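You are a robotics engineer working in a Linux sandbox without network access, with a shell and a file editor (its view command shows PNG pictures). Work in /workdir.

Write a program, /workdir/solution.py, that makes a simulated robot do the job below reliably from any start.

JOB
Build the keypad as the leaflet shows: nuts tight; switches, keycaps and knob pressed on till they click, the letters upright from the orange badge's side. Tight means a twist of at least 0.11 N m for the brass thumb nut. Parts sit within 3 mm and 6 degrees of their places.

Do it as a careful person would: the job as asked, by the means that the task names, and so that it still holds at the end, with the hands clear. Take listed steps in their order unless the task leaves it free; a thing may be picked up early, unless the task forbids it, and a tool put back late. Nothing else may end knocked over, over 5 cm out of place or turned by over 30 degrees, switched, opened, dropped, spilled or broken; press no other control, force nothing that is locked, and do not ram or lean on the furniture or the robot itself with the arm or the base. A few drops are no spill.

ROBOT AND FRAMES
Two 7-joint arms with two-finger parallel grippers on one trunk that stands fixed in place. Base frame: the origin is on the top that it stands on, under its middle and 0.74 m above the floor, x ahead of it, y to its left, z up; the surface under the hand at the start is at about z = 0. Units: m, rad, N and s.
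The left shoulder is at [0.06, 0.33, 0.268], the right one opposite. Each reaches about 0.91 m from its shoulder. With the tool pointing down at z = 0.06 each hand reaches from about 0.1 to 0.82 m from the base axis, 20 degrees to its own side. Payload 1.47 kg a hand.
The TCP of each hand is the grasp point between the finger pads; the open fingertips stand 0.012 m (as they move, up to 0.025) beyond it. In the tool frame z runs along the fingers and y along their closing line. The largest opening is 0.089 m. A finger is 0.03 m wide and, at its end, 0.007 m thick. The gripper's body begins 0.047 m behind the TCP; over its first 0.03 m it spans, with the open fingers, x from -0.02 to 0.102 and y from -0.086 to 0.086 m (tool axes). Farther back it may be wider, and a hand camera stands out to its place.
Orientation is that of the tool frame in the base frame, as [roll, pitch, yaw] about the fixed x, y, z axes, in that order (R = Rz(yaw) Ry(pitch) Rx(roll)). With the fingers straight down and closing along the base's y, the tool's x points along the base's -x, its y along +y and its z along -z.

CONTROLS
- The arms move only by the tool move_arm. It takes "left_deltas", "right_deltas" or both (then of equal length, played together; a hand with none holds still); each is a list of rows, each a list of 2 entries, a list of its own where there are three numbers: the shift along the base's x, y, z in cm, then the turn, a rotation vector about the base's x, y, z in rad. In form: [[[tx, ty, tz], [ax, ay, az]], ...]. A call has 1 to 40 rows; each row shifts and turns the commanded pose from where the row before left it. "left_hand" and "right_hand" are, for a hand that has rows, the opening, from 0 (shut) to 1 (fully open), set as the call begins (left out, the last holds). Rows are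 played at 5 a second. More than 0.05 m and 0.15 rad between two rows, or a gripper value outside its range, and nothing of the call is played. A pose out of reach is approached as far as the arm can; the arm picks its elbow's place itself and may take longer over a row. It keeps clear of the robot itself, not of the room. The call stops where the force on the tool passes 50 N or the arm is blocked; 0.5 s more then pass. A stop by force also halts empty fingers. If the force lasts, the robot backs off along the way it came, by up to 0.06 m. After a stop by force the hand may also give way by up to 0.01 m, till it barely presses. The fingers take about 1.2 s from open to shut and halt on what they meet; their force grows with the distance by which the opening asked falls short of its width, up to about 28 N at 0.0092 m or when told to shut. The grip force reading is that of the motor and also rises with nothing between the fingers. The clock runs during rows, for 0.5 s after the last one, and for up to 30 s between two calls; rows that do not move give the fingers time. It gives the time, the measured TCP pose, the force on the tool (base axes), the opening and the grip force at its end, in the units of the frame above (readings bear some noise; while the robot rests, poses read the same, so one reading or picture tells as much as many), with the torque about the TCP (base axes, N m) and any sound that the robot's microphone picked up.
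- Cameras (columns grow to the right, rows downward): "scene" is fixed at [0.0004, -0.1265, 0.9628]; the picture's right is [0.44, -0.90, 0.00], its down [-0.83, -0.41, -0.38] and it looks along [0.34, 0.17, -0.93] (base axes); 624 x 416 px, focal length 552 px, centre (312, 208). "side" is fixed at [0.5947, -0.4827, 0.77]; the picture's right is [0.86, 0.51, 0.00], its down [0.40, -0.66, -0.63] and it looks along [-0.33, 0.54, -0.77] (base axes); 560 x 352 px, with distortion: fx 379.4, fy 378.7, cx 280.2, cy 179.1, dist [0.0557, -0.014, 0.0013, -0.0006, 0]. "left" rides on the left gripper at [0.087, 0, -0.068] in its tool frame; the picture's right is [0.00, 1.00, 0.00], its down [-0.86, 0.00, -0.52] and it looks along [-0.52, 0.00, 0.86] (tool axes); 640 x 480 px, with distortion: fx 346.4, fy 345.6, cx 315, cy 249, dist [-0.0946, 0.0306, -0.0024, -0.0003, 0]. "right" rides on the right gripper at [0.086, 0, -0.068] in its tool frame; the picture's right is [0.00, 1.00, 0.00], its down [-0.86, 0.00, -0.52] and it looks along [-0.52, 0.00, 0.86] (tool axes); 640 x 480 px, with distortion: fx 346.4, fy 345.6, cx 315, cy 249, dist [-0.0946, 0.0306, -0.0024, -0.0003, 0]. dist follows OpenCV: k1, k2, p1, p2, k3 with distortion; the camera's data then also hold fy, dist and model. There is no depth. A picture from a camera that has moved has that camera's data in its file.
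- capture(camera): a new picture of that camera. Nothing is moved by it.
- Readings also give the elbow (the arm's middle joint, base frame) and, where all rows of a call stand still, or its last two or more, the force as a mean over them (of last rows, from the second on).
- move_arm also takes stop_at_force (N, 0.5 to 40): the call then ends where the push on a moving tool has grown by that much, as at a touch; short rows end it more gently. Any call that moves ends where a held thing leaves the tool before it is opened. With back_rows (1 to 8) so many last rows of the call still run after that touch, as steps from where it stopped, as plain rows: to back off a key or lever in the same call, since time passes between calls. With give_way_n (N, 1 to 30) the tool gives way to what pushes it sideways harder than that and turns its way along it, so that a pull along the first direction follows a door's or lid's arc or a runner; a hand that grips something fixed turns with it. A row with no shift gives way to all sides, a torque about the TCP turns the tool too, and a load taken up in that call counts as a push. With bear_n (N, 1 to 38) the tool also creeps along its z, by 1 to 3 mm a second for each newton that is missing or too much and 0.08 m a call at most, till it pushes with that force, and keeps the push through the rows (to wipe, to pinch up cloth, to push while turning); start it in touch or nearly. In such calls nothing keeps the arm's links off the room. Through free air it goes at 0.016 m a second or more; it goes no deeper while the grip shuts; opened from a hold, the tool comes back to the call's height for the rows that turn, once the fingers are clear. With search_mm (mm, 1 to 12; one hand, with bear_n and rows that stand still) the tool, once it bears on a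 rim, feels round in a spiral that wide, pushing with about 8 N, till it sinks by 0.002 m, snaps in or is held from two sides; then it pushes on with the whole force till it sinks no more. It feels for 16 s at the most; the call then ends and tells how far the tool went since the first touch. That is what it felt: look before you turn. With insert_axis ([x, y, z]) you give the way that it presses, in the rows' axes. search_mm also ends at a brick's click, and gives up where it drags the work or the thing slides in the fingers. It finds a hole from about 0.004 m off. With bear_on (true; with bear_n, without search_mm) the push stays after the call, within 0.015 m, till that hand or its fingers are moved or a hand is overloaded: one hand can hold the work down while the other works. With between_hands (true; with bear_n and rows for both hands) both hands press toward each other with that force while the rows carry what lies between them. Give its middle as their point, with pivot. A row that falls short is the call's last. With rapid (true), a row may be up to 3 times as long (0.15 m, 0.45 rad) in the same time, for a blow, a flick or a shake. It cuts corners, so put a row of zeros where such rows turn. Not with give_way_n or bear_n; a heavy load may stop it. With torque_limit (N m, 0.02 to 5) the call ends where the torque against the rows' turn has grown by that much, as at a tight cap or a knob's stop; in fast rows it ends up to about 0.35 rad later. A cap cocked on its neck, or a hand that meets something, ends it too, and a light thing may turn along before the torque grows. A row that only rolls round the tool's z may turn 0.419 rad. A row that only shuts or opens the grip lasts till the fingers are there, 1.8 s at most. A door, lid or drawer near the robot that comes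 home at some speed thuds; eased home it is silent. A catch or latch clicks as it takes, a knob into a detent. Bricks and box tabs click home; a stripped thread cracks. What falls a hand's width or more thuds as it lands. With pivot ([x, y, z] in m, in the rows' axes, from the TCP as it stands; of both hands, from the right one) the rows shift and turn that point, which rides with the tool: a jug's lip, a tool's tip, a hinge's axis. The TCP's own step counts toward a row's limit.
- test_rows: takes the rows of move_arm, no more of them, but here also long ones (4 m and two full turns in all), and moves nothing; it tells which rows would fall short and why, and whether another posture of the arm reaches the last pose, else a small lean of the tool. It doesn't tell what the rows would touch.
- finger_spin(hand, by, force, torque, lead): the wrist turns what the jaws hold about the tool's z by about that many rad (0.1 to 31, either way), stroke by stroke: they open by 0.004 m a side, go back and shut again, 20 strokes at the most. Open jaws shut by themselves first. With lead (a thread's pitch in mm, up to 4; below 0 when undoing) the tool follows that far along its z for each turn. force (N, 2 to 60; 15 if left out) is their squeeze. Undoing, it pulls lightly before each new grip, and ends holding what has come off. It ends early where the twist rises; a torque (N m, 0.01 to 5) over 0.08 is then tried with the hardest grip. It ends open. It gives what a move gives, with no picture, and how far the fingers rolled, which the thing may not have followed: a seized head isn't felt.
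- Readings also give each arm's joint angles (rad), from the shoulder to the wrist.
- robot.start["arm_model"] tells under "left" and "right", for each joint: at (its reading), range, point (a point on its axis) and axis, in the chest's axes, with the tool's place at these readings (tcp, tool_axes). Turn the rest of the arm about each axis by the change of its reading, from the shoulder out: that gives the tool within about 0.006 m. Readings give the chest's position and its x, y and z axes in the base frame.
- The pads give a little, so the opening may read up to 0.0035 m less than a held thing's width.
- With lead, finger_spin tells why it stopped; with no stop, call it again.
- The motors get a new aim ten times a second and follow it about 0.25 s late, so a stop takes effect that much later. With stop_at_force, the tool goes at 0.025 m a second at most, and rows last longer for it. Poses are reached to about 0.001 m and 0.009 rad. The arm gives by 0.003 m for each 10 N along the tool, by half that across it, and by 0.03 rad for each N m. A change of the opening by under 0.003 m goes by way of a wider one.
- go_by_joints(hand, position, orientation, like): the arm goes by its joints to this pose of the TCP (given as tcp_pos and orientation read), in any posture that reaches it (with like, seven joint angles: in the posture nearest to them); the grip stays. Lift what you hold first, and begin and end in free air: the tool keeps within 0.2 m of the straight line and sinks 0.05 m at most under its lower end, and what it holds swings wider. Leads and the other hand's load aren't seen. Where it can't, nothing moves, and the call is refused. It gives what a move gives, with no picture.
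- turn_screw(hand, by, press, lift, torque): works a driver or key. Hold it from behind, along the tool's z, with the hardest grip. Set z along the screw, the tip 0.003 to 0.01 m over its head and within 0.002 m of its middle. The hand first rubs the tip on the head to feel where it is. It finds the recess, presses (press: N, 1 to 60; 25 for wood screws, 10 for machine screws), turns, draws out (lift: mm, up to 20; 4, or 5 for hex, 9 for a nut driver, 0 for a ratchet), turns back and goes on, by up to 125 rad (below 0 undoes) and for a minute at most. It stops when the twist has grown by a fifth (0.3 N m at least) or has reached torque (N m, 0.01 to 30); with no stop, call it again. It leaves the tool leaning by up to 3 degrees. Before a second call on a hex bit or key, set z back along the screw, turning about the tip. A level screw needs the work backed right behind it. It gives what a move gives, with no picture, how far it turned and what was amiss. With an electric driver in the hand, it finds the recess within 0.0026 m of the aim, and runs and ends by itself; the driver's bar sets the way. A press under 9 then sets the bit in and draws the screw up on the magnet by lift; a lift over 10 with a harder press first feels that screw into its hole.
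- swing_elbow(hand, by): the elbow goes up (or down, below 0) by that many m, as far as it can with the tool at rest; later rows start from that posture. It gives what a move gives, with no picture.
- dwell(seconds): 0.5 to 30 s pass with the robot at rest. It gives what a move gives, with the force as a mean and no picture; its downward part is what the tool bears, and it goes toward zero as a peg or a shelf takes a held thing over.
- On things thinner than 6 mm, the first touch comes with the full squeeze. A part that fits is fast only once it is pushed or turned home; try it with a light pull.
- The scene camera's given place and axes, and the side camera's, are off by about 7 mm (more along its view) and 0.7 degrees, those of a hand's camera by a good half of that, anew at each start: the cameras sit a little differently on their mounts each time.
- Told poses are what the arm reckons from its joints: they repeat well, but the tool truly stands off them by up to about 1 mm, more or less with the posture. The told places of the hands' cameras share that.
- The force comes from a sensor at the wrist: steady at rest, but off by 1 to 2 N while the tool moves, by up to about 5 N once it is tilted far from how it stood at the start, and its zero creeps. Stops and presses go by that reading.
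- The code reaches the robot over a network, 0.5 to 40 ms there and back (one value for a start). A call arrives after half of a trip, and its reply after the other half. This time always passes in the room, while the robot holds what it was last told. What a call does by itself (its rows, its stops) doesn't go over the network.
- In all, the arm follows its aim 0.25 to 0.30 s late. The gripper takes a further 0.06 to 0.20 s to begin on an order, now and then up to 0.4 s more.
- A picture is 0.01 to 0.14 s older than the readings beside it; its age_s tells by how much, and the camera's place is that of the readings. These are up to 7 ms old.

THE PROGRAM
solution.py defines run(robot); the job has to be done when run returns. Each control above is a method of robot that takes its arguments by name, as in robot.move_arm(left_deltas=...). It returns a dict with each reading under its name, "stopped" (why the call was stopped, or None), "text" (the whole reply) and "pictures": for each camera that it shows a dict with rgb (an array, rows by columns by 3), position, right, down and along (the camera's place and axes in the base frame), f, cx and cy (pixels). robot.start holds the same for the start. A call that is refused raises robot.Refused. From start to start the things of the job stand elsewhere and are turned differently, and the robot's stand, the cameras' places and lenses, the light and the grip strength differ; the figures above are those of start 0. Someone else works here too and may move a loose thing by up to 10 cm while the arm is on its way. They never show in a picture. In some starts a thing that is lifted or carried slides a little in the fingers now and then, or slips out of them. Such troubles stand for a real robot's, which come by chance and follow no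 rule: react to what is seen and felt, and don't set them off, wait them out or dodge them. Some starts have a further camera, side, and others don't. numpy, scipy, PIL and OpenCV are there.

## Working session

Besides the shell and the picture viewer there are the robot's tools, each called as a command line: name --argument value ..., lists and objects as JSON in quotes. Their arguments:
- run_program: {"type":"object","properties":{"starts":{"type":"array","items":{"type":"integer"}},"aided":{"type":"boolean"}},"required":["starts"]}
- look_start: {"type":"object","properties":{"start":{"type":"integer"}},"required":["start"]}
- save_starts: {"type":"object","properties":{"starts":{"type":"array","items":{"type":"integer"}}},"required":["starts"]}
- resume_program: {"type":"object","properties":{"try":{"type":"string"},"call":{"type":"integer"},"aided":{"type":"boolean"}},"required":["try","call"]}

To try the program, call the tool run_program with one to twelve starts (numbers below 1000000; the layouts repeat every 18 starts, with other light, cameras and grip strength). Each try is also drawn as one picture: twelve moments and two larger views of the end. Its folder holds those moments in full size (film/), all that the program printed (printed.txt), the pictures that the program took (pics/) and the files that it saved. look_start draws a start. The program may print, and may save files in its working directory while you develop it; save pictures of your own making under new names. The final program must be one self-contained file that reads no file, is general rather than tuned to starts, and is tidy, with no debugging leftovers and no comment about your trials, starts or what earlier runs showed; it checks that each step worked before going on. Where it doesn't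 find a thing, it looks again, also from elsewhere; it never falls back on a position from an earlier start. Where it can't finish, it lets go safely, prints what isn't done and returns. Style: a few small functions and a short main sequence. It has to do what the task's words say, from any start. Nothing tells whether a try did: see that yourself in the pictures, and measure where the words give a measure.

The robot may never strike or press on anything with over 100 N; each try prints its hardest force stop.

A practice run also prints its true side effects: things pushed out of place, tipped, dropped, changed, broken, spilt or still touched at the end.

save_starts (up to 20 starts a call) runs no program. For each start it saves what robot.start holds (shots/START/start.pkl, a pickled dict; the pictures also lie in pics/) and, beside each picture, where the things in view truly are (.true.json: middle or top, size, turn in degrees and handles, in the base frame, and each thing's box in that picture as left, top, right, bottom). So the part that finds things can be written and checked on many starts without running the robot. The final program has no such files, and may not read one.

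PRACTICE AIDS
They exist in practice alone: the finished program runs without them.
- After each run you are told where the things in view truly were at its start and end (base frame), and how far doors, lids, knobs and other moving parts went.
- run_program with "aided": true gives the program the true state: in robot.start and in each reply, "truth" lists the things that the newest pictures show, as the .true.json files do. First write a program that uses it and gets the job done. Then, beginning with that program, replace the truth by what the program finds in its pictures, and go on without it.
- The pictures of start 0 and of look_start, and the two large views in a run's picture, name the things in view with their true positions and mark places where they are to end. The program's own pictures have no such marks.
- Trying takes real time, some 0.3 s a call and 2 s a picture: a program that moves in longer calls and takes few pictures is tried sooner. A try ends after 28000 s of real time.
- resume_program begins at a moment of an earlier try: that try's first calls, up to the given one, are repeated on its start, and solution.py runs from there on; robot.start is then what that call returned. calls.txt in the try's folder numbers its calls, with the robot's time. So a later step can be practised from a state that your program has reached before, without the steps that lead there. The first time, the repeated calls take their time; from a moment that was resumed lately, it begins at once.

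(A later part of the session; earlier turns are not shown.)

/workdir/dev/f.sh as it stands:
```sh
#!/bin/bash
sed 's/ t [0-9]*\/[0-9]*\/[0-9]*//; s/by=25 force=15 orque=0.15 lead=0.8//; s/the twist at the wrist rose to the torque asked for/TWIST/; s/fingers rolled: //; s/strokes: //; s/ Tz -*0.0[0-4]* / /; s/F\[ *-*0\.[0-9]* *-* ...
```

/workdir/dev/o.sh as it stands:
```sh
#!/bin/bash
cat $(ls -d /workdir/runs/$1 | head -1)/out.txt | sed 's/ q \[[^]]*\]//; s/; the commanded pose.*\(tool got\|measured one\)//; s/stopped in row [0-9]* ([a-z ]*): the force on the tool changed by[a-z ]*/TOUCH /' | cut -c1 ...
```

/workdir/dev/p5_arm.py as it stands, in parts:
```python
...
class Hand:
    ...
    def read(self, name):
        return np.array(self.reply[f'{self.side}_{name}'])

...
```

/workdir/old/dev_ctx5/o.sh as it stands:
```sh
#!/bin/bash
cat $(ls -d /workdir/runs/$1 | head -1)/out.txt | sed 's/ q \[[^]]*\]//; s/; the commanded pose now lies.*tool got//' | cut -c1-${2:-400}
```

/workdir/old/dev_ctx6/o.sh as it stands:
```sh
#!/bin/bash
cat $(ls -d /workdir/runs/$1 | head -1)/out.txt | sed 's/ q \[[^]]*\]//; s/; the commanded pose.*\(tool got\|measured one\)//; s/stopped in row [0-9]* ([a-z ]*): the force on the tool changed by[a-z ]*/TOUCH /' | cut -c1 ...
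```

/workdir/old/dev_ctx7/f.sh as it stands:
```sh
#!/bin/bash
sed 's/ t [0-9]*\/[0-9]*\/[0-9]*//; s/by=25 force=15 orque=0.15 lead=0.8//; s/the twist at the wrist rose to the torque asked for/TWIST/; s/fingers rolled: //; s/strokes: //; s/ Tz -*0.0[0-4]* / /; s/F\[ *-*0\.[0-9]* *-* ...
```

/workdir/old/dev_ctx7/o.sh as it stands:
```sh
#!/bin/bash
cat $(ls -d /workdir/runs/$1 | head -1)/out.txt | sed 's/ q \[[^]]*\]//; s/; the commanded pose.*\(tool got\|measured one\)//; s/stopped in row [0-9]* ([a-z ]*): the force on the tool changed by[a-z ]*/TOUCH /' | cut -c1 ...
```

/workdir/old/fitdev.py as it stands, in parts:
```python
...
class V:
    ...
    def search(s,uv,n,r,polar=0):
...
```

```bash
cd /workdir; cat dev/p2_view.py dev/p4_find.py
```

```text
# ---------------------------------------------------------------- pictures

# Each paint's log brightness, warmth and greenness, and how far these may be off.
PAINTS = {
    'mat': [(4.55, -0.38, 0.075), (0.7, 0.15, 0.06)], 'wood': [(4.85, 0.61, 0.1), (0.7, 0.16, 0.06)],
    'red': [(4.35, 1.15, -0.4), (1, 0.65, 0.3)], 'green': [(4.35, -0.2, 0.68), (0.9, 0.5, 0.45)],
    'yellow': [(4.55, 1.65, 0.6), (0.9, 0.7, 0.35)], 'blue': [(4.4, -0.95, -0.01), (0.9, 0.45, 0.1)],
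    'white': [(5.3, 0.13, 0.045), (0.85, 0.22, 0.07)], 'black': [(3.3, 0.1, 0.07), (0.8, 0.9, 0.15)],
    'brass': [(4.7, 0.95, 0.28), (1.2, 0.55, 0.13)], 'steel': [(5.2, 0.13, 0.045), (1, 0.22, 0.07)],
    'foam': [(4.1, 0.08, 0.03), (0.45, 0.2, 0.07)], 'purple': [(4.8, -0.22, -0.35), (0.8, 0.3, 0.2)],
    'orange': [(4.7, 1.4, 0.1), (1.2, 0.6, 0.22)], 'mustard': [(4.3, 1.45, 0.55), (1.3, 0.8, 0.38)],
    'paper': [(5.2, 0.15, 0.05), (0.9, 0.3, 0.1)],
}


def sample(image, uv, how=cv2.INTER_LINEAR):
    """The image's values at pixel places of any shape."""
    flat = np.asarray(uv, np.float32).reshape(-1, 2)
    block = np.resize(flat, (len(flat) // 512 + 1, 512, 2))
    values = cv2.remap(image, block, None, how, borderMode=cv2.BORDER_REPLICATE)
    return values.reshape(-1, *image.shape[2:])[:len(flat)].reshape(*np.shape(uv)[:-1], *image.shape[2:])


def even_tones(rgb):
    """Log brightness, warmth and greenness, with the light evened out by way of the mat and the wood in view."""
    tones = np.log(rgb + 6) @ np.float32([[1 / 3, 1, -0.5], [1 / 3, 0, 1], [1 / 3, -1, -0.5]])
    off = tones[::4, ::4] - np.float32([PAINTS[paint][0] for paint in ('mat', 'wood')])[:, None, None]
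    cast = np.zeros(3)
    for gate in ((1, 0.25, 0.08), (1, 0.15, 0.06), (1.3, 0.14, 0.05)):
        weight = np.exp(-(np.square(np.square((off - cast) / gate))).sum(3, keepdims=True)) + 1e-9
        cast = (off * weight).sum((0, 1, 2)) / weight.sum()
    light = np.concatenate([off * weight, weight], 3).sum(0)
    light = cv2.GaussianBlur(light, (0, 0), 3) + 0.05 * cv2.GaussianBlur(light, (0, 0), 12) + 0.005 * light.mean((0, 1))
    return tones - cv2.resize(np.float32(light[..., :3] / light[..., 3:]), rgb.shape[1::-1])


class View:
    """A hand camera's picture, with the pose of the tool that carried the camera."""

    def __init__(self, picture, tool, mount, width):
        self.rgb = picture['rgb'].astype(np.float32)
        self.focal = np.array([picture['f'], picture.get('fy', picture['f'])])
        self.centre = np.array([picture['cx'], picture['cy']])
        self.dist = np.array(picture.get('dist', np.zeros(5)))
        self.camera = tool @ mount
        self.eye = self.camera[:3, 3]
        self.fingers = [Thing('finger', tool @ F, shape) for F in finger_poses(width) for shape in (FINGER, LINKAGE)]
        self.unexplained, self.maps = None, {}

    @cached_property
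    def likeness(self):
        """For each paint, how well each pixel matches it, from 0 to 100."""
        tones = cv2.split(even_tones(self.rgb))
        misses = {paint: sum(cv2.pow((tone - middle) / half, 6) for tone, middle, half in zip(tones, *box))
                  for paint, box in PAINTS.items()}
        misses['brass'] = np.where(self.rgb[..., 0] > 242, np.minimum(misses['brass'], 0.6), misses['brass'])  # glare
        return {paint: np.int8(100 / (1 + miss)) for paint, miss in misses.items()}

    def explain(self, things):
        """From now on, what these things and the fingers account for is no evidence of anything else."""
        masks = {}
        for thing in self.fingers + things:
            for solid in thing.shape.bodies:
                points = apply(thing.pose, solid.skin)
                uv = self.project(points[(points - self.eye) @ self.camera[:3, 2] > 0.02])
                if solid.paint != 'wood' and self.shows(uv, -40).any():
                    mask = masks.setdefault(solid.paint, np.zeros(self.rgb.shape[:2], np.uint8))
                    cv2.fillConvexPoly(mask, cv2.convexHull(uv.round().astype(np.int32)), 1)
        self.unexplained, self.maps = np.ones(self.rgb.shape[:2], bool), {}
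        self.unexplained[[0, -1]] = self.unexplained[:, [0, -1]] = False
        for paint, mask in masks.items():
            theirs = True if paint in ('robot', 'paper') else self.likeness[paint] > 15
            self.unexplained &= ~(theirs & (cv2.dilate(mask, np.ones((7, 7))) > 0))

    def pixels(self, points):
        """The flat index of the pixel where each point shows; of one on the border, if it lies outside."""
        u, v = np.moveaxis(self.project(points) + 0.5, -1, 0).astype(np.int32)
        height, width = self.rgb.shape[:2]
        return v.clip(0, height - 1) * width + u.clip(0, width - 1)

    def evidence(self, paint, pixels):
        """How much these pixels speak for the paint (up to 1) or against it (down to -1)."""
        if paint not in self.maps:
            match = self.likeness[paint] / np.float32(100)
            ground = np.maximum(self.likeness['mat'], self.likeness['wood'] * (paint != 'wood')) / np.float32(100)
            self.maps[paint] = np.int8(100 * self.unexplained * (match * (1 - 0.7 * ground) - (1 - match) * (0.4 + 0.6 * ground)))
        return self.maps[paint].take(pixels) / np.float32(100)

    def project(self, points):
        q = (points - self.eye.astype(points.dtype)) @ self.camera[:3, :3].astype(points.dtype)
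        x, y = (np.clip(q[..., k] / np.maximum(q[..., 2], 1e-3), -1.6, 1.6) for k in (0, 1))
        k1, k2, p1, p2, k3 = self.dist.tolist()
        r2 = x * x + y * y
        gain = 1 + r2 * (k1 + r2 * (k2 + r2 * k3))
        return np.stack([x * gain + 2 * p1 * x * y + p2 * (r2 + 2 * x * x),
                         y * gain + p1 * (r2 + 2 * y * y) + 2 * p2 * x * y], -1) * self.focal + self.centre

    def shows(self, uv, border=5):
        return ((uv > border) & (uv < np.array(self.rgb.shape[1::-1]) - 1 - border)).all(-1)

    def edge_points(self, shape, T, blockers=()):
        """The shape's visible edge points in its own frame, with their pixels and normals there."""
        eye = apply(inv(T), self.eye)
        found = np.vstack([solid.edges(eye) for solid in shape.solids])
        found = found[self.shows(self.project(apply(T, found[:, :3])))]
        found = found[~shape.hides(eye, found[:, :3], -0.02 * MM)]
        for thing in blockers:
            local = inv(thing.pose)
            found = found[~thing.shape.hides(apply(local, self.eye), apply(local @ T, found[:, :3]), 0.7 * MM)]
        uv = self.project(apply(T, found[:, :3]))
        run = unit(self.project(apply(T, found[:, :3] + 0.1 * MM * found[:, 3:])) - uv)
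        return found[:, :3], uv, np.c_[run[:, 1], -run[:, 0]]

    def nearest_edges(self, uv, normal, radius):
        """The shift along each normal to the picture's edge there, and how clear that edge is, from 0 to 1."""
        steps = np.arange(-radius - 1, radius + 1.1, 0.5)
        line = uv[:, None] + steps[:, None] * normal[:, None]
        across = np.c_[-normal[:, 1], normal[:, 0]][:, None]
        profile = sum(sample(self.rgb, line + k * across, cv2.INTER_CUBIC) for k in (-1, 0, 1)) / 3
        slope = norm(profile[:, 2:] - profile[:, :-2], axis=2) / np.sqrt(profile.mean((1, 2)) / 80 + 0.1)[:, None]
        shift, height = best_peak(slope, np.sqrt(slope) * np.exp(-(steps[1:-1] / radius) ** 2))
        return shift, np.clip(height / 12, 0, 1) ** 2

    def finger_edges(self, finger, uv, normal, radius):
        """The same for the outline of a finger, where the picture steps from dark to bright."""
        mask = np.zeros(self.rgb.shape[:2], np.float32)
        for solid in FINGER.solids:
            cv2.fillConvexPoly(mask, cv2.convexHull(self.project(apply(finger, solid.corners)).round().astype(np.int32)), 1)
        outward = np.trunc(1.1 * (sample(mask, uv - 2.5 * normal) - sample(mask, uv + 2.5 * normal)))
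        steps = np.arange(-radius - 3, radius + 3.1, 0.5)
        grey = sample(self.rgb, uv[:, None] + steps[:, None] * (outward[:, None] * normal)[:, None], cv2.INTER_CUBIC).mean(2)
        inside, outside, rise = grey[:, :-12], grey[:, 12:], grey[:, 7:-5] - grey[:, 5:-7]
        shift, height = best_peak(rise, rise / (inside + 20) * (outside > 1.5 * inside + 8))
        return outward * shift, 1.0 * (height > 5)


def best_peak(curves, merit):
    """For curves sampled each half pixel about a middle: the place and height of the peak with the most merit."""
    before, peak, after = curves[:, :-2], curves[:, 1:-1], curves[:, 2:]
    merit = merit[:, 1:-1] * (peak >= before) * (peak > after)
    best = np.arange(len(curves)), merit.argmax(1)
    fraction = 0.5 * (before - after)[best] / np.minimum((before - 2 * peak + after)[best], -1e-6)
    return (best[1] - merit.shape[1] // 2 + np.clip(fraction, -1, 1)) / 2, peak[best] * (merit[best] > 0)


def edge_rates(view, frame, points, uv, normal):
    """How far the edge points shift along their normals for a small motion of the frame on which they ride."""
    rate = np.stack([((view.project(apply(frame, points + 1e-5 * e)) - uv) * normal).sum(1) / 1e-5 for e in (X, Y, Z)], 1)
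    return np.c_[rate, np.cross(points, rate)]


def robust_step(rows, radius, slack, moved):
    """The motion that best explains rows of (rates, shifts, weights), held back by the slack about the first guess,
    and the share of the edges that agree with it."""
    J, shift, weight = (np.concatenate(column) for column in zip(*rows))
    stiffness, step = 1 / np.square(slack), np.zeros(6)
    for scale in (1.0, 0.6, 0.4, 0.3, 0.25, 0.25):
        w = weight / (1 + ((shift - J @ step) / (scale * radius)) ** 2) ** 2 / (0.5 * radius) ** 2
        step = np.linalg.solve(J.T @ (J * w[:, None]) + np.diag(stiffness), J.T @ (w * shift) - stiffness * moved)
    return step, np.sum(weight * (np.abs(shift - J @ step) < 0.9)) / max(len(shift), 40)


def fit_edges(views, shape, T, slack, blockers=(), radii=(7, 5, 4, 3, 2, 2)):
    """Refines a pose on the pictures' edges. Gives it and the share of its edges that were found."""
    moved, share = np.zeros(6), 0.0
    for radius in radii:
        rows = []
        for view in views:
            points, uv, normal = view.edge_points(shape, T, [*view.fingers, *blockers])
            rows.append((edge_rates(view, T, points, uv, normal), *view.nearest_edges(uv, normal, radius)))
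        change, share = robust_step(rows, radius, slack, moved)
        T, moved = T @ pose(change[:3], change[3:]), moved + change
    return T, share


def fit_mount(shots, mount):
    """Finds where the camera truly sits on the hand, from its fingers in shots of (picture, opening).
    Gives the mount and the share of the fingers' edges that were found."""
    moved, share = np.zeros(6), 0.0
    for radius in (30, 24, 18, 12, 8, 5, 3, 2, 2, 2):
        rows = []
        for picture, width in shots:
            view = View(picture, pose(), mount, width)
            for finger in finger_poses(width):
                points, uv, normal = view.edge_points(FINGER, finger)
                rates = -edge_rates(view, mount, apply(inv(mount) @ finger, points), uv, normal)
                rows.append((rates, *view.finger_edges(finger, uv, normal, radius)))
        change, share = robust_step(rows, radius, [4 * MM] * 3 + [0.005] * 3, moved)
        mount, moved = mount @ pose(change[:3], change[3:]), moved + change
    return mount, share


# ------------------------------------------------------------------ finding things

# The parts of the kit and how many there are of each.
STRIPS = ['foam', 'circuit', 'plate']
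LONG, SMALL = ['base', *STRIPS], ['nut', 'switch', *CAPS, 'knob']
KIT = {**dict.fromkeys(LONG + SMALL, 1), 'nut': 2, 'switch': 5}

# Each keycap's legend, its width in mm, and whether it is paler (1) or darker (-1) than the cap.
LEGENDS = {'red': ('ESC', 11.6, 1), 'green': ('GO', 8.6, 1), 'yellow': ('ON', 8.2, -1), 'blue': ('UP', 7.8, 1),
           'white': ('RUN', 11.6, -1)}


@lru_cache(None)
def lettering(kind):
    """A picture of the keycap's legend, with 4 pixels to the mm."""
    word, width, ink = LEGENDS[kind]
    page = cv2.putText(np.zeros((160, 400), np.uint8), word, (20, 120), cv2.FONT_HERSHEY_SIMPLEX, 4, 255, 16)
    x, y, w, h = cv2.boundingRect(page)
    half = round(width * 2)
    letters = cv2.resize(np.float32(page[y:y + h, x:x + w]), (2 * half, 18), interpolation=cv2.INTER_AREA)
    return ink * cv2.GaussianBlur(np.pad(letters, ((5, 5), (25 - half, 25 - half))), (0, 0), 1.2)


def read_legend(views, kind, T, trust=0.0):
    """The keycap's pose, turned so that its legend reads best, and how well it does; about 0 is middling."""
    face = (grid(15.5 - np.arange(32), np.arange(54) - 26.5, [48])[:, [1, 0, 2]] * MM / 4).reshape(32, 54, 3)
    poses, matches = T @ about(Z, turns(4)), np.array([trust, 0, 0, 0])
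    views = [view for view in views if unit(view.eye - T[:3, 3]) @ T[:3, 2] > 0.3]
    for k, turned in enumerate(poses):
        for view in views:
            patch = sample(view.rgb, view.project(apply(turned, face))).mean(2)
            matches[k] += (cv2.matchTemplate(patch, lettering(kind), cv2.TM_CCOEFF_NORMED).max() - 0.55) / len(views)
    return poses[matches.argmax()], matches.max()


def colour_score(views, shape, poses, count):
    """How well the pictures show the shape's paints where it would be at each of the poses; about 1 at best."""
    speckles, poses, total = shape.speckles(count), np.float32(poses), 0
    eyes = apply(inv(poses), np.float32([view.eye for view in views])) - np.float32(shape.middle)
    far = norm(eyes, axis=-1, keepdims=True)
    eyes *= far.reshape(-1, len(views), 1).mean(0) ** 2 / far ** 3
    for paint, rows in speckles.items():
        points = apply(poses, rows[:, :3])
        for k, view in enumerate(views):
            facing = np.maximum(eyes[..., k, :] @ rows[:, 3:].T, 0)
            total += (facing * view.evidence(paint, view.pixels(points))).sum(-1)
    return total * 4 / sum(map(len, speckles.values())) / len(views)


def climb(views, shape, poses, stride, count):
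    """Improves the poses on the colour score, by steps up to the stride along and about their axes.
    Gives those that did best, the best first, with their scores."""
    middle, poses = pose(shape.middle), poses.reshape(-1, 4, 4)
    moving = np.diag(stride)[np.flatnonzero(stride)]
    for scale in np.geomspace(1, 0.15, 9):
        steps = scale * np.vstack([np.zeros(6), moving, -moving])
        scores = colour_score(views, shape, poses[:, None] @ middle @ pose(steps[:, :3], steps[:, 3:]) @ inv(middle), count)
        up, down = np.split(scores[:, 1:] - scores[:, :1], 2, axis=1)
        step = (up - down) / (np.maximum(-2 * (up + down), np.abs(up - down)) + 1e-3) @ moving * scale
        poses = poses @ middle @ pose(step[:, :3], step[:, 3:]) @ inv(middle)
        poses = poses[np.argsort(-scores.max(1))[:max(6, int(0.7 * len(poses)))]]
    scores = colour_score(views, shape, poses, count)
    return poses[np.argsort(-scores)], np.sort(scores)[::-1]


def rough_poses(views, shape, point, count):
    """Poses of a small part near the point, an upright one first, with their colour scores."""
    centred = pose(-shape.middle)
    upright = pose(point + grid([-3, 3], [-3, 3], [0]) * MM)[:, None] @ about(Z, np.array([0, 30, 60]) * DEG)
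    tumbled = about(Z, turns(8))[:, None, None] @ about(X, np.array([35, 90, 130, 180]) * DEG)[:, None] @ about(Z, [0, 45 * DEG])
    first, scores = climb(views, shape, upright @ centred, [4 * MM] * 3 + [0, 0, 0.3], count)
    others, more = climb(views, shape, pose(apply(first[0], shape.middle)) @ tumbled @ centred, [2.5 * MM] * 3 + [0.3] * 3, count)
    return np.vstack([first[:1], others]), np.r_[scores[0], more - 0.08]


def locate(views, part, blockers=()):
    """The part's pose near where it is thought to be, however it lies, and the share of its edges that were found."""
    shape, found = part.shape, []
    if part.kind in LONG:
        guesses = part.pose @ pose(grid([-8, 8], [-4, 4], [0]) * MM)
        flat = climb(views, shape, level(guesses), [6 * MM, 5 * MM, 4 * MM, 0, 0, 0.05], 1200)[0][0]
        free = climb(views, shape, guesses, [6 * MM, 5 * MM, 4 * MM, 0.12, 0.04, 0.05], 1200)[0][0]
        guesses, over, count = np.array([flat, free, part.pose]), about(Z, np.pi), 1200
    else:
        guesses, count = rough_poses(views, shape, part.centre, 250)[0][:5], 250
        over = pose(shape.middle) @ about(X, np.pi) @ pose(-shape.middle)
    for T in [*guesses, *guesses @ over]:
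        upright = tilt(T) < 1e-4
        T, share = fit_edges(views, shape, T, [2 * MM] * 3 + [0.004 if upright else 0.2] * 2 + [0.2], blockers)
        T, match = read_legend(views, part.kind, T) if part.kind in CAPS else (T, 0)
        merit = share + 0.5 * match + 0.3 * colour_score(views, shape, T[None], count)[0]
        found.append((merit + upright * (0.02 if part.kind in LONG else 0.08), T, share))
    return max(found, key=lambda fit: fit[0])[1:]


class Plan:
    """The table from above, pieced together from pictures."""

    def __init__(self, views, room):
        self.points = TABLE + np.multiply.outer(room.ground(TABLE) + 9 * MM, Z)
        self.views, self.pixels = views, [view.pixels(np.float32(self.points)) for view in views]
        self.weights = [np.float32(unit(view.eye - self.points)[..., 2] ** 6) for view in views]
        self.explain(room.things)

    def explain(self, things):
        for view in self.views:
            view.explain(things)

    def evidence(self, paints):
        total, shown = 0, 0.03
        for view, pixels, weight in zip(self.views, self.pixels, self.weights):
            total += weight * np.max([view.evidence(paint, pixels) for paint in paints], 0)
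            shown += weight * view.unexplained.take(pixels)
        return total / shown

    def patches(self, paints, half, yaws, count):
        """Poses of the rectangles of that half size which stand out most in these paints, with their merits."""
        evidence, rim = self.evidence(paints), 8 * MM
        cells = np.arange(-int((norm(half) + rim) / CELL) - 1, int((norm(half) + rim) / CELL) + 2)
        offsets = grid(cells, cells, [0]).reshape(len(cells), len(cells), 3) * CELL
        merit, best = np.full(evidence.shape, -9.0), np.zeros(evidence.shape)
        for yaw in yaws:
            out = (np.abs(apply(about(Z, -yaw), offsets))[..., :2] - half).max(-1)
            inside, around = out < 0, (out > 2 * MM) & (out < rim)
            found = cv2.filter2D(evidence, -1, np.float32(inside / inside.sum() - 0.6 * around / around.sum()))
            merit, best = np.maximum(merit, found), np.where(found > merit, yaw, best)
        while merit.max() > 0.5 and count:
            cell, count = np.unravel_index(merit.argmax(), merit.shape), count - 1
            yield pose(self.points[cell], best[cell] * Z), merit.max()
            merit[norm(self.points - self.points[cell], axis=2) < 1.5 * half.min()] = -9

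    def heaps(self):
        """Bodies that cover the heaps of cloth."""
        for paint in ('red', 'orange', 'mustard', 'green'):
            mask = cv2.morphologyEx(np.uint8(cv2.blur(self.evidence([paint]), (5, 5)) > 0.2), cv2.MORPH_OPEN, np.ones((15, 15)))
            count, labels = cv2.connectedComponents(mask)
            for k in range(1, count):
                foot = TABLE[labels == k]
                yield Thing('cloth', pose(), Shape(Solid(paint, foot, foot + 20 * MM * Z, 0.6 * foot + 0.4 * foot.mean(0) + 70 * MM * Z)))

    def nearest(self, point):
        """The four pictures that show the point best."""
        shown = [view for view in self.views if view.shows(view.project(point), 12)] or self.views
        return sorted(shown, key=lambda view: norm(view.eye - point) - view.unexplained.take(view.pixels(point)))[:4]


def find_furniture(views, room):
    """Finds the wooden board and the leaflet behind it."""
    shape = SHAPES['board']
    for board, _ in Plan(views, room).patches(['wood'], shape.half[:2], np.arange(-102, -77, 3) * DEG, 1):
        board = climb(views, shape, board @ along(Z, -9 * MM), [4 * MM, 4 * MM, 0, 0, 0, 0.02], 3000)[0][0]
        board = fit_edges(views, Shape(shape.solids[0]), board, [3 * MM, 3 * MM, 1e-5, 1e-4, 1e-4, 0.02])[0]
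        guesses = board @ pose(grid(np.linspace(-0.16, 0.16, 9), [0.145, 0.185], [0]))
        leaflet = climb(views, SHAPES['leaflet'], guesses, [20 * MM, 20 * MM, 0, 0, 0, 0.08], 2000)[0][0]
        room.things += [Thing('board', board), Thing('leaflet', leaflet)]


def find_long_parts(plan, room, known):
    """Finds the base and the loose strips, where they stand out or where they were known to be."""
    for kind in (kind for kind in LONG if kind not in room.fitted):
        guesses = [part for part in known if part.kind == kind]
        shape = guesses[0].shape if guesses else SHAPES[kind]
        paints = [SHAPES[layer].solids[0].paint for layer in LONG if layer == kind or (kind == 'base' and layer in room.fitted)]
        guesses += [Thing(kind, T @ along(Z, -5 * MM), shape) for T, _ in plan.patches(paints, shape.half[:2], turns(72)[:36], 1)]
        fits = [(*locate(plan.nearest(part.centre), part), part) for part in guesses]
        if fits:
            T, _, part = max(fits, key=lambda fit: fit[1])
            part.pose = T
            room.things.append(part)
            plan.explain(room.things)


def find_small_parts(plan, room):
    """Finds as many of each small part as are still loose, the likeliest first."""
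    missing, suspects = {kind: KIT[kind] - room.fitted.count(kind) for kind in SMALL}, []
    for kind in filter(missing.get, SMALL):
        for T, merit in plan.patches(list(SHAPES[kind].speckles(80)), np.full(2, 8 * MM), [0.0], 14):
            poses, scores = rough_poses(plan.nearest(T[:3, 3]), SHAPES[kind], T[:3, 3], 80)
            part = Thing(kind, poses[scores.argmax()])
            doubts = sum(other.kind == kind and norm(other.centre - part.centre) < 10 * MM for other in room.mistakes)
            suspects.append((scores.max() * merit * 0.6 ** doubts, part))
    for score, part in sorted(suspects, key=lambda suspect: -suspect[0]):
        if missing[part.kind] and score > 0.15 and all(norm(part.centre - other.centre) > 10 * MM for other in room.all(*SMALL)):
            room.things.append(part)
            missing[part.kind] -= 1


def map_table(views, room):
    """Finds all that lies on the table anew."""
    known, room.things = room.all(*LONG), room.all('stand', 'columns', 'board', 'leaflet')
    if not room.all('board'):
        find_furniture(views, room)
    plan = Plan(views, room)
    find_long_parts(plan, room, known)
    room.things += plan.heaps()
    plan.explain(room.things)
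    find_small_parts(plan, room)
```

```bash
cd /workdir; cat runs/028_start85/out.txt | awk '/STEP nut/{p=1} p' | cut -c1-260 | head -48 | tail -26
```

```text
    #133 mo l [145.1 122.3  51.8] y-12 l-1  F[0.2 0.3 0.2] Tz 0.12 w 17.7 q [1.4, -0.54, -0.32, 3.11, -0.34, 0.56, -1.95] t 326/654/16  
    #134 mo l [145.1 122.3  51.8] y-18 l-1  F[0.  0.3 0.2] Tz 0.09 w 17.9 q [1.42, -0.55, -0.35, 3.11, -0.36, 0.56, -2.04] t 327/656/16  
    #135 mo l [145.3 122.1  51.8] y-24 l-1  F[ 0.3 -0.3  0. ] Tz 0.07 w 17.9 q [1.43, -0.54, -0.37, 3.1, -0.38, 0.57, -2.13] t 327/657/16  
    #136 mo l [145.3 122.1  51.7] y-30 l-1  F[ 0.3 -0.1  0. ] Tz 0.06 w 17.9 q [1.45, -0.55, -0.39, 3.1, -0.39, 0.57, -2.22] t 328/659/16  
    #137 mo l [145.3 122.   51.7] y-35 l-1  F[0.1 0.  0.2] Tz 0.01 w 17.7 q [1.46, -0.55, -0.41, 3.1, -0.41, 0.57, -2.3] t 329/660/16  
    #138 mo l [145.4 121.8  51.7] y-41 l-2  F[-0.1 -0.5  0.4] Tz 0.09 w 17.7 q [1.47, -0.55, -0.43, 3.1, -0.44, 0.57, -2.38] t 330/662/16  
    #139 fi l [145.3 120.9  51.7] y-73 l-1 by=25 force=15 orque=0.15 lead=0.8 F[0.  0.1 0.1] Tz 0.0 w 26.9 q [1.56, -0.56, -0.54, 3.09, -0.54, 0.59, -2.88] t 343/682/16 the twist at the wrist rose to the torque asked for ['fingers rolled: 0.454', 'strokes: 2']
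    #140 mo l [145.3 121.   51.7] y-73 l-1 _hand=0.0 F[1.3 0.  0. ] Tz 0.05 w 17.7 q [1.56, -0.56, -0.54, 3.09, -0.54, 0.59, -2.88] t 344/685/16  
    #141 mo l [145.3 121.   51.7] y-79 l-1  F[0.2 0.  0. ] Tz 0.13 w 17.9 q [1.61, -0.58, -0.62, 3.09, -0.61, 0.61, -2.93] t 345/687/16  
    #142 mo l [145.  120.9  51.5] y-85 l-1  F[-0.4  0.3  0. ] Tz 0.02 w 17.9 q [1.68, -0.6, -0.7, 3.08, -0.69, 0.64, -2.97] t 345/688/16  
    #143 mo l [144.9 121.1  51.5] y-90 l-1  F[0.2 0.3 0.1] Tz 0.07 w 17.9 q [1.73, -0.63, -0.78, 3.07, -0.76, 0.66, -3.03] t 346/690/16  
    #144 mo l [144.8 121.   51.4] y-96 l-1  F[-0.6 -0.4  0. ] Tz 0.04 w 17.7 q [1.83, -0.68, -0.9, 3.06, -0.86, 0.73, -3.05] t 347/692/16  
    #145 mo l [145.1 121.4  51.4] y-102 l-0  F[-1.1  0.2 -0.2] Tz 0.15 w 17.7 q [1.96, -0.79, -1.06, 3.04, -1.01, 0.84, -3.06] t 348/694/16  
    #146 mo l [146.3 121.7  51.5] y-107 l-0  F[2.  3.4 1.2] Tz 0.14 w 17.9 q [2.08, -0.98, -1.21, 3.02, -1.16, 1.03, -3.06] t 348/695/16  
 FASTEN screw_on gap 9.9 -> 2.0 True
    #147 mo l [145.3 120.5  51. ] y-108 l-0 _hand=0.28 F[0.2 0.2 0.2] Tz 0.0 w 24.8 q [2.09, -0.97, -1.21, 3.01, -1.16, 1.02, -3.05] t 349/696/16  
    #148 mo l [144.8 121.8 101.7] y-108 l-0 force=7 F[0.1 0.2 0. ] Tz 0.0 w 24.8 q [2.11, -1.23, -1.03, 2.97, -1.02, 1.32, -3.06] t 352/699/16  
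== STEP nut call 148 t 699
    #149 mo l [143.7 122.2 152. ] y-108 l-0 force=7 F[0.  0.2 0.2] Tz -0.02 w 24.8 q [2.2, -1.36, -0.88, 2.88, -0.88, 1.53, -3.02] t 354/702/16  
    #150 mo l [143.7 122.2 151.9] y-108 l-0 _hand=1.0 F[-0.3  0.1 -0.1] Tz -0.01 w 88.8 q [2.2, -1.36, -0.88, 2.88, -0.88, 1.53, -3.02] t 356/703/16  
Trying again: the left arm finds no way to where it is needed.
    #151 mo l [143.4 122.2 202.4] y-108 l-0 force=7 F[-0.1  0.2 -0.1] Tz 0.0 w 88.8 q [2.34, -1.43, -0.77, 2.75, -0.8, 1.71, -2.95] t 360/710/18  
Trying again: the left arm finds no way to where it is needed.
    #152 mo l [142.4 122.5 252.4] y-108 l-0 force=7 F[0.3 0.4 0.2] Tz 0.0 w 88.8 q [2.44, -1.41, -0.67, 2.62, -0.71, 1.82, -2.91] t 365/715/19  
Trying again: the left arm finds no way to where it is needed.
Trying again: the left arm finds no way to where it is needed.
```

```bash
cd /workdir; cat > dev/nuts.py <<'E'
import sys,re,glob
for d in sorted(glob.glob('/workdir/runs/%s*'%sys.argv[1])):
    L=open(d+'/out.txt').read().split('\n'); out=[]; on=False
    for l in L:
        if ' fi ' in l:
            m=re.search(r'Tz (\S+) w .* q \[.*, (\S+)\] t .*?rolled: ([-\d.]+)',l); z=re.search(r'\[ *(\S+) +(\S+) +(\S+) *\]',l)
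            out.append(f"S({'T' if 'twist' in l else '-'} {float(m[3]):.1f} z{float(z[3]):.1f} q7={m[2]})"); on=True
        elif on and ' mo ' in l:
            out.append(re.search(r'Tz (\S+)',l)[1])
        elif 'screw_on' in l:
            print(d[-7:],' '.join(out),l[17:]); out=[]; on=False
E
python3 dev/nuts.py 028
```

```text
start73 S(- 18.2 z59.5 q7=3.06) S(- 15.7 z59.0 q7=3.06) S(T 6.6 z57.5 q7=2.56) -0.04 0.11 0.08 0.01 0.01 0.03 0.09 gap 10.0 -> 0.2 True
start73 S(- 18.2 z60.1 q7=2.67) S(- 15.7 z57.3 q7=2.66) S(T 3.2 z57.0 q7=-0.08) -0.04 0.11 0.05 0.02 -0.02 0.05 0.07 gap 9.6 -> -0.4 True
start76 S(- 15.5 z60.4 q7=-2.73) S(- 15.7 z57.7 q7=-2.75) S(T 5.3 z55.9 q7=-1.41) 0.01 0.2 gap 10.2 -> -0.9 True
start76 S(- 16.4 z59.5 q7=-2.49) S(- 19.4 z58.2 q7=-2.89) S(T 1.5 z58.3 q7=-0.86) -0.02 0.21 gap 10.0 -> 1.4 True
start81 S(- 18.9 z58.8 q7=-2.88) S(- 15.5 z56.6 q7=-2.75) S(T 2.4 z56.0 q7=-1.74) -0.01 0.16 gap 9.8 -> -1.2 True
start81 S(- 19.5 z59.0 q7=3.06) S(- 15.7 z56.8 q7=3.06) S(T 5.4 z55.7 q7=1.73) 0.0 0.16 gap 9.8 -> -1.9 True
start85 S(- 16.8 z54.7 q7=-3.06) S(- 15.7 z52.5 q7=-3.06) S(T 5.4 z51.8 q7=-1.86) -0.01 0.12 0.09 0.07 0.06 0.01 0.09 S(T 0.5 z51.7 q7=-2.88) 0.05 0.13 0.02 0.07 0.04 0.15 0.14 gap 9.9 -> 2.0 True
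start86 S(- 15.9 z60.4 q7=-2.6) S(- 16.4 z59.4 q7=-3.07) S(T 4.5 z58.2 q7=-1.24) -0.01 0.11 0.18 gap 9.8 -> 0.6 True
start86 S(- 19.0 z61.4 q7=2.37) S(- 15.5 z59.2 q7=2.22) S(T 5.4 z58.2 q7=1.17) 0.02 0.2 gap 9.8 -> 1.4 True
start87 S(- 20.8 z59.6 q7=3.06) S(- 15.7 z56.8 q7=3.06) S(T 3.2 z55.5 q7=0.47) 0.0 0.15 0.19 gap 9.7 -> -1.7 True
start87 S(- 20.1 z59.4 q7=-2.91) S(- 15.7 z57.7 q7=-2.89) S(T 1.6 z57.3 q7=-1.66) -0.02 0.12 0.15 gap 9.5 -> -0.3 True
start88 S(- 17.1 z57.9 q7=-2.61) S(- 15.7 z54.8 q7=-2.58) S(T 2.7 z54.9 q7=-1.25) -0.01 0.01 0.03 -0.01 0.08 0.0 0.07 S(T 0.6 z54.7 q7=-2.62) -0.01 0.07 0.11 0.19 gap 9.3 -> -1.8 True
start88 S(- 18.0 z60.5 q7=-2.88) S(- 15.7 z59.2 q7=-2.84) S(T 3.6 z58.6 q7=-0.59) 0.0 0.16 gap 9.6 -> 1.4 True
start89 S(- 17.3 z58.4 q7=-2.85) S(- 15.5 z56.0 q7=-2.69) S(T 4.1 z54.8 q7=0.06) 0.03 0.11 0.22 gap 10.0 -> -2.0 True
start89 S(- 20.2 z58.7 q7=-2.96) S(- 15.7 z57.4 q7=-2.96) S(T 1.5 z56.6 q7=-0.71) 0.01 0.17 gap 10.7 -> 0.5 True
```

```bash
cd /workdir; grep -E 'SHIFT|Trying|SURVEY' runs/028_start77/out.txt | cut -c1-400 | head -30; grep -A12 'STEP nut' runs/028_start73/out.txt | head -3; grep -B1 -A8 "twist" runs/028_start73/out.txt | cut -c1-150 | head -24
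```

```text
 SURVEY base(100,-155) foam(363,-30) circuit(291,-338) plate(285,139) red(149,-451) white(269,-140) nut(262,-15) yellow(282,-371) green(244,-90) switch(302,-194) knob(343,-159) switch(281,191) blue(221,3) switch(266,-51) switch(103,58) nut(88,-25) switch(141,52)
 SHIFT base [ 100.9 -155.4    4.8] yaw 113.0 tilt 3.4
Trying again: the left hand finds no room where it is needed.
Trying again: the left hand finds no room where it is needed.
 SHIFT base [319.9 240.1   0.5] yaw -0.0 tilt 0.1
 SHIFT base [419.3 230.    0.8] yaw -0.1 tilt 0.1
 SHIFT base [429.6 240.    0.8] yaw 0.0 tilt 0.0
Trying again: the base has slipped out of the fingers.
 SURVEY base(430,240) foam(363,-30) circuit(291,-338) plate(285,138) red(149,-451) white(270,-140) yellow(281,-372) switch(302,-194) nut(88,-25) green(243,-89) knob(343,-158) switch(143,52) switch(281,191) blue(221,3) switch(265,-52) nut(263,-15) switch(103,59)
 SHIFT base [429.8 239.    0.4] yaw 0.4 tilt 0.2
 SHIFT base [430.4 239.6   0.5] yaw 0.3 tilt 0.2
 SHIFT base [429.1 240.3   0.6] yaw 0.2 tilt 0.1
 SHIFT base [430.2 240.1   0.5] yaw 0.3 tilt 0.1
 SHIFT base [429.7 239.9   1.2] yaw 0.2 tilt 0.1
 SHIFT base [430.3 229.9   0.6] yaw -0.1 tilt 0.1
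 SHIFT base [429.4 240.2   0.8] yaw 0.0 tilt 0.1
 SHIFT base [379.4 239.6   0.7] yaw -0.1 tilt 0.0
 SHIFT base [410.1 239.9   0.4] yaw 0.0 tilt 0.2
 SHIFT base [409.6 239.9   0.2] yaw -0.0 tilt 0.1
 SHIFT base [429.5 240.    0.5] yaw -0.1 tilt 0.0
 SHIFT base [420.  239.7   0.6] yaw 0.1 tilt 0.1
 SHIFT base [429.9 240.2   0.8] yaw 0.2 tilt 1.0
 SHIFT base [419.8 230.2   1. ] yaw -0.1 tilt 0.1
 SHIFT base [429.8 240.    0.5] yaw 0.2 tilt 0.1
== STEP nut call 126 t 327
    #127 go l [257.  228.2  61.5] y30 l-0  F[-0.1 -0.1  0.2] Tz 0.01 w 88.8 q [0.47, -0.58, 0.01, 3.1, 0.01, 0.62, -2.15] t 182/331/15  
    #129 go l [222.5 193.6  61.7] y-120 l0  F[-0.5  0.1  0.3] Tz 0.01 w 88.8 q [0.7, -0.64, 0.01, 3.13, 0.0, 0.65, 1.74] t 187/339/16  
    #145 fi r [336.7  87.   59. ] y38 l-0 by=25 force=15 orque=0.15 lead=0.8 F[ 0.3 -0.2 -0.5] Tz 0.0 w 27.6 q [1.8, 0.52, -0.85, 2.09, 0.57, 0.76, 3.
    #146 fi r [336.7  87.4  57.5] y75 l0 by=25 force=15 orque=0.15 lead=0.8 F[ 0.7 -0.4 -0.1] Tz -0.03 w 28.0 q [1.54, 0.42, -0.57, 2.1, 0.35, 0.72, 2
    #147 mo r [336.8  87.4  57.5] y75 l0 _hand=0.0 F[ 0.9 -0.5 -0.1] Tz -0.04 w 17.6 q [1.54, 0.42, -0.57, 2.1, 0.36, 0.72, 2.56] t 400/840/17  
    #148 mo r [336.8  87.5  57.5] y70 l0  F[ 0.6 -0.3 -0.1] Tz 0.11 w 17.6 q [1.55, 0.43, -0.59, 2.1, 0.37, 0.72, 2.65] t 400/843/17  
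    #149 mo r [336.9  87.5  57.5] y64 l0  F[ 0.7 -0.3 -0.4] Tz 0.08 w 18.0 q [1.57, 0.43, -0.6, 2.1, 0.38, 0.72, 2.74] t 401/845/17  
    #150 mo r [336.9  87.4  57.5] y58 l0  F[ 0.2 -1.   0.5] Tz 0.01 w 18.0 q [1.58, 0.44, -0.62, 2.1, 0.39, 0.72, 2.83] t 402/847/17  
    #151 mo r [336.9  87.4  57.5] y53 l0  F[ 0.6 -0.5 -0.2] Tz 0.01 w 17.6 q [1.6, 0.44, -0.64, 2.1, 0.4, 0.72, 2.92] t 403/849/17  
    #152 mo r [336.9  87.3  57.5] y47 l0  F[ 0.5 -0.6  0. ] Tz 0.03 w 17.6 q [1.62, 0.45, -0.65, 2.1, 0.42, 0.72, 3.01] t 404/852/17  
    #153 mo r [336.9  87.1  57.4] y41 l0  F[ 0.2 -2.7  0.1] Tz 0.09 w 17.6 q [1.71, 0.49, -0.76, 2.09, 0.5, 0.76, 3.05] t 404/854/17  
 FASTEN screw_on gap 10.0 -> 0.2 True
--
    #199 fi r [335.6 -86.3  57.3] y69 l1 by=25 force=15 orque=0.15 lead=0.8 F[ 0.6 -0.4  0.1] Tz -0.02 w 27.6 q [0.37, 0.0, 0.35, 2.6, -0.0, 0.54, 2.6
    #200 fi r [335.7 -86.   57. ] y-133 l-1 by=25 force=15 orque=0.15 lead=0.8 F[ 0.7 -0.5 -0.2] Tz -0.02 w 28.0 q [0.36, 0.01, 0.36, 2.6, -0.02, 0.56
    #201 mo r [335.7 -86.   57. ] y-133 l-1 _hand=0.0 F[ 0.6 -0.2  0.4] Tz -0.04 w 17.6 q [0.36, 0.01, 0.36, 2.6, -0.02, 0.56, -0.08] t 627/1286/22  
    #202 mo r [335.8 -86.   57. ] y-139 l-1  F[ 0.6 -0.6  0.1] Tz 0.11 w 18.0 q [0.36, 0.01, 0.36, 2.6, -0.01, 0.56, 0.02] t 628/1288/22  
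    #203 mo r [335.8 -86.   56.9] y-145 l-1  F[ 0.5 -0.3  0.2] Tz 0.05 w 18.0 q [0.36, 0.01, 0.36, 2.59, -0.01, 0.56, 0.12] t 629/1290/22  
    #204 mo r [335.9 -85.9  56.9] y-150 l-1  F[ 1.  -0.2 -0.1] Tz 0.02 w 18.0 q [0.36, 0.01, 0.36, 2.59, -0.01, 0.56, 0.22] t 630/1292/22  
    #205 mo r [335.9 -86.   56.9] y-156 l-1  F[ 0.5 -0.2  0. ] Tz -0.02 w 17.6 q [0.37, 0.01, 0.36, 2.59, -0.01, 0.56, 0.31] t 630/1294/22  
    #206 mo r [335.9 -86.   56.9] y-162 l-1  F[ 0.8 -0.5  0. ] Tz 0.05 w 17.2 q [0.37, 0.01, 0.36, 2.59, -0.01, 0.56, 0.41] t 631/1296/22  
    #207 mo r [335.8 -85.9  56.8] y-167 l-1  F[ 0.8 -0.2  0. ] Tz 0.07 w 17.6 q [0.37, 0.01, 0.36, 2.59, -0.02, 0.56, 0.53] t 632/1299/22  
 FASTEN screw_on gap 9.6 -> -0.4 True
```

View /workdir/runs/028_start77/film.png

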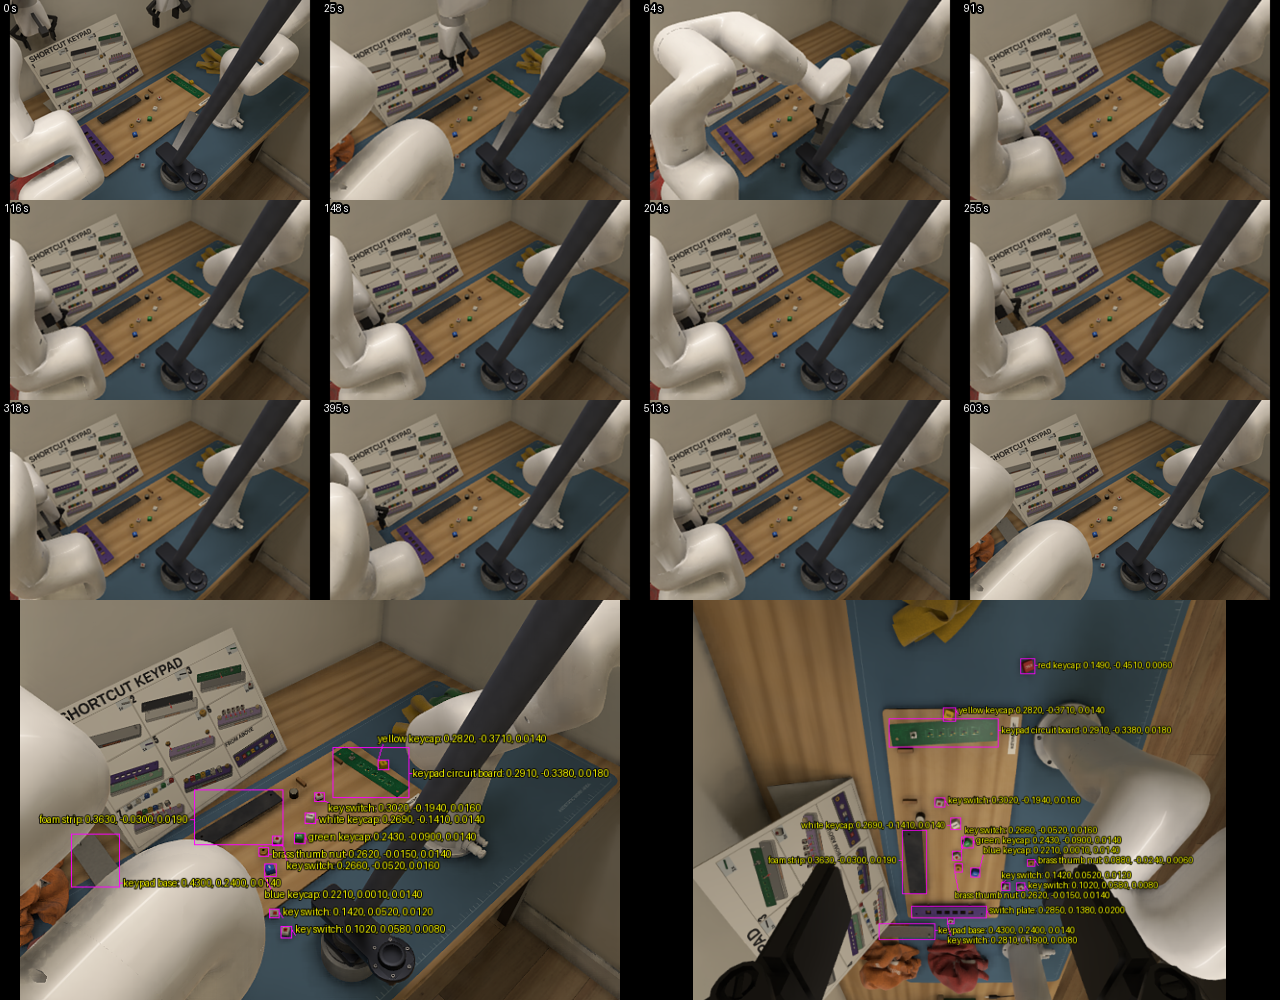

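```bash
cd /workdir; dev/o.sh 028_start87 | dev/f.sh 170 | grep -v ' go ' | grep -B14 -A22 'is stuck' | head -60
```

```text
 #247 mo l [ 246.3 -126.1 38.2] y-41 l0 _hand=0.028 w 14.4 
 #248 mo l [ 245.8 -125.8 88.6] y-41 l0 force=7 w 14.4 
 bring switch pic 64 share 0.80 moved [ 0. -0. -0.4] [0.1 0.5 0. ] ERR [ 0.7 1. -0.4] dy -0.1 tt 0
 #251 mo l [313.9 -11. 104.6] y-270 l-1 w 14.4 
 #252 mo l [314. -9.9 64.6] y-270 l-1 w 14.4 
 #253 mo l [314.2 -11. 65.8] y90 l-1 w 14.4 
 #254 mo l [313.1 -9.8 65.1] y90 l-1 w 14.4 
 #255 mo l [313.8 -9.5 55.4] y90 l-1 force=7 w 14.4 TOUCH ['heard: snap']
 #256 mo l [313.7 -9.6 55.3] y90 l-1 force=15 w 14.4 TOUCH ['heard: pop']
 FASTEN press_on gap 9.9 -> 0.1 False
 #257 mo l [314.7 -11.3 59. ] y90 l-1 force=7 F[-0.3 0.3 6.4] w 14.4 TOUCH 
 #258 mo l [314.9 -11.7 58.9] y-270 l-1 force=15 F[ 0.1 -0.4 10.6] w 14.4 
 #259 mo l [314.8 -11.8 59.3] y-270 l-0 _hand=0.241 w 21.5 
 #260 mo l [312.1 -8.5 102.1] y-270 l-1 force=7 w 21.5 
Trying again: the part is stuck.
 #261 mo l [312.2 -8.6 102.2] y-270 l-1 _hand=1.0 w 88.9 
 inspect base pic 66 share 0.76 col 0.69 [314. -0.7 7.9] yaw -89.8 tilt 0.3 ERR [ 0. 0.2 -0.8] dy 0.2 tt 0
 inspect switch pic 66 share 0.90 col 0.12 [314. -8.6 28. ] yaw -178.8 tilt 21.7 ERR [0.1 0.4 0.3] dy 0.2 tt 22
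 inspect switch pic 68 share 0.69 col 0.10 [314.2 -8.3 29.5] yaw -178.8 tilt 19.4 ERR [0.1 0.3 1.9] dy 0.2 tt 22
 SHIFT switch [314.2 -8.3 29.5] yaw -178.8 tilt 19.4
 GRASP switch left hold [-4.4 -0. 27.3] w 14
 follow switch pic 69 share 0.88 moved [-0.1 -0.1 -0.7] [ 0. -0. 0.] ERR [0.2 0.2 1.3] dy 0.3 tt 22
 #272 mo l [314.2 -1. 75.5] y-269 l15 _hand=0.243 w 21.5 
 #273 mo l [313.7 -5.6 57.9] y-269 l15 force=4 w 21.5 TOUCH 
 follow switch pic 70 share 0.78 moved [ 0.2 -0.4 -0.3] [ 0. -0. -0.2] ERR [-0. 0.4 0.8] dy 0.0 tt 22
 #275 mo l [313.7 -5.5 58. ] y-269 l15 _hand=0.028 w 15.6 
 #276 mo l [314. 2.6 106.5] y-269 l15 force=7 w 15.6 
 #278 mo l [239.5 -49.3 56.3] y-270 l-5 w 15.6 
 #279 mo l [240.3 -48.1 37.7] y-270 l-5 force=3 w 15.6 TOUCH 
 #280 mo l [240.3 -47.1 37.6] y-270 l-5 _hand=0.254 w 21.8 
 #281 mo l [240.6 -49.9 87.5] y-270 l-5 force=7 w 21.8 
 #282 mo l [239.9 -49.8 87.5] y-270 l-5 _hand=1.0 w 88.9 
 inspect switch pic 72 share 0.77 col 0.70 [240.4 -41. 8.3] yaw -0.5 tilt 0.1 ERR [0.4 0. 0.2] dy -0.5 tt 0
 GRASP switch left hold [ 3.5 0. 29.8] w 14
 follow switch pic 73 share 0.85 moved [ 0.6 -0.5 0. ] [-0. 0. -0.] ERR [ 1.1 -0.4 0.2] dy -0.5 tt 0
 #289 mo l [241.2 -45.5 57.9] y-91 l-0 _hand=0.242 w 21.5 
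 #290 mo l [241.2 -45. 38. ] y-91 l-0 force=4 w 21.5 
```

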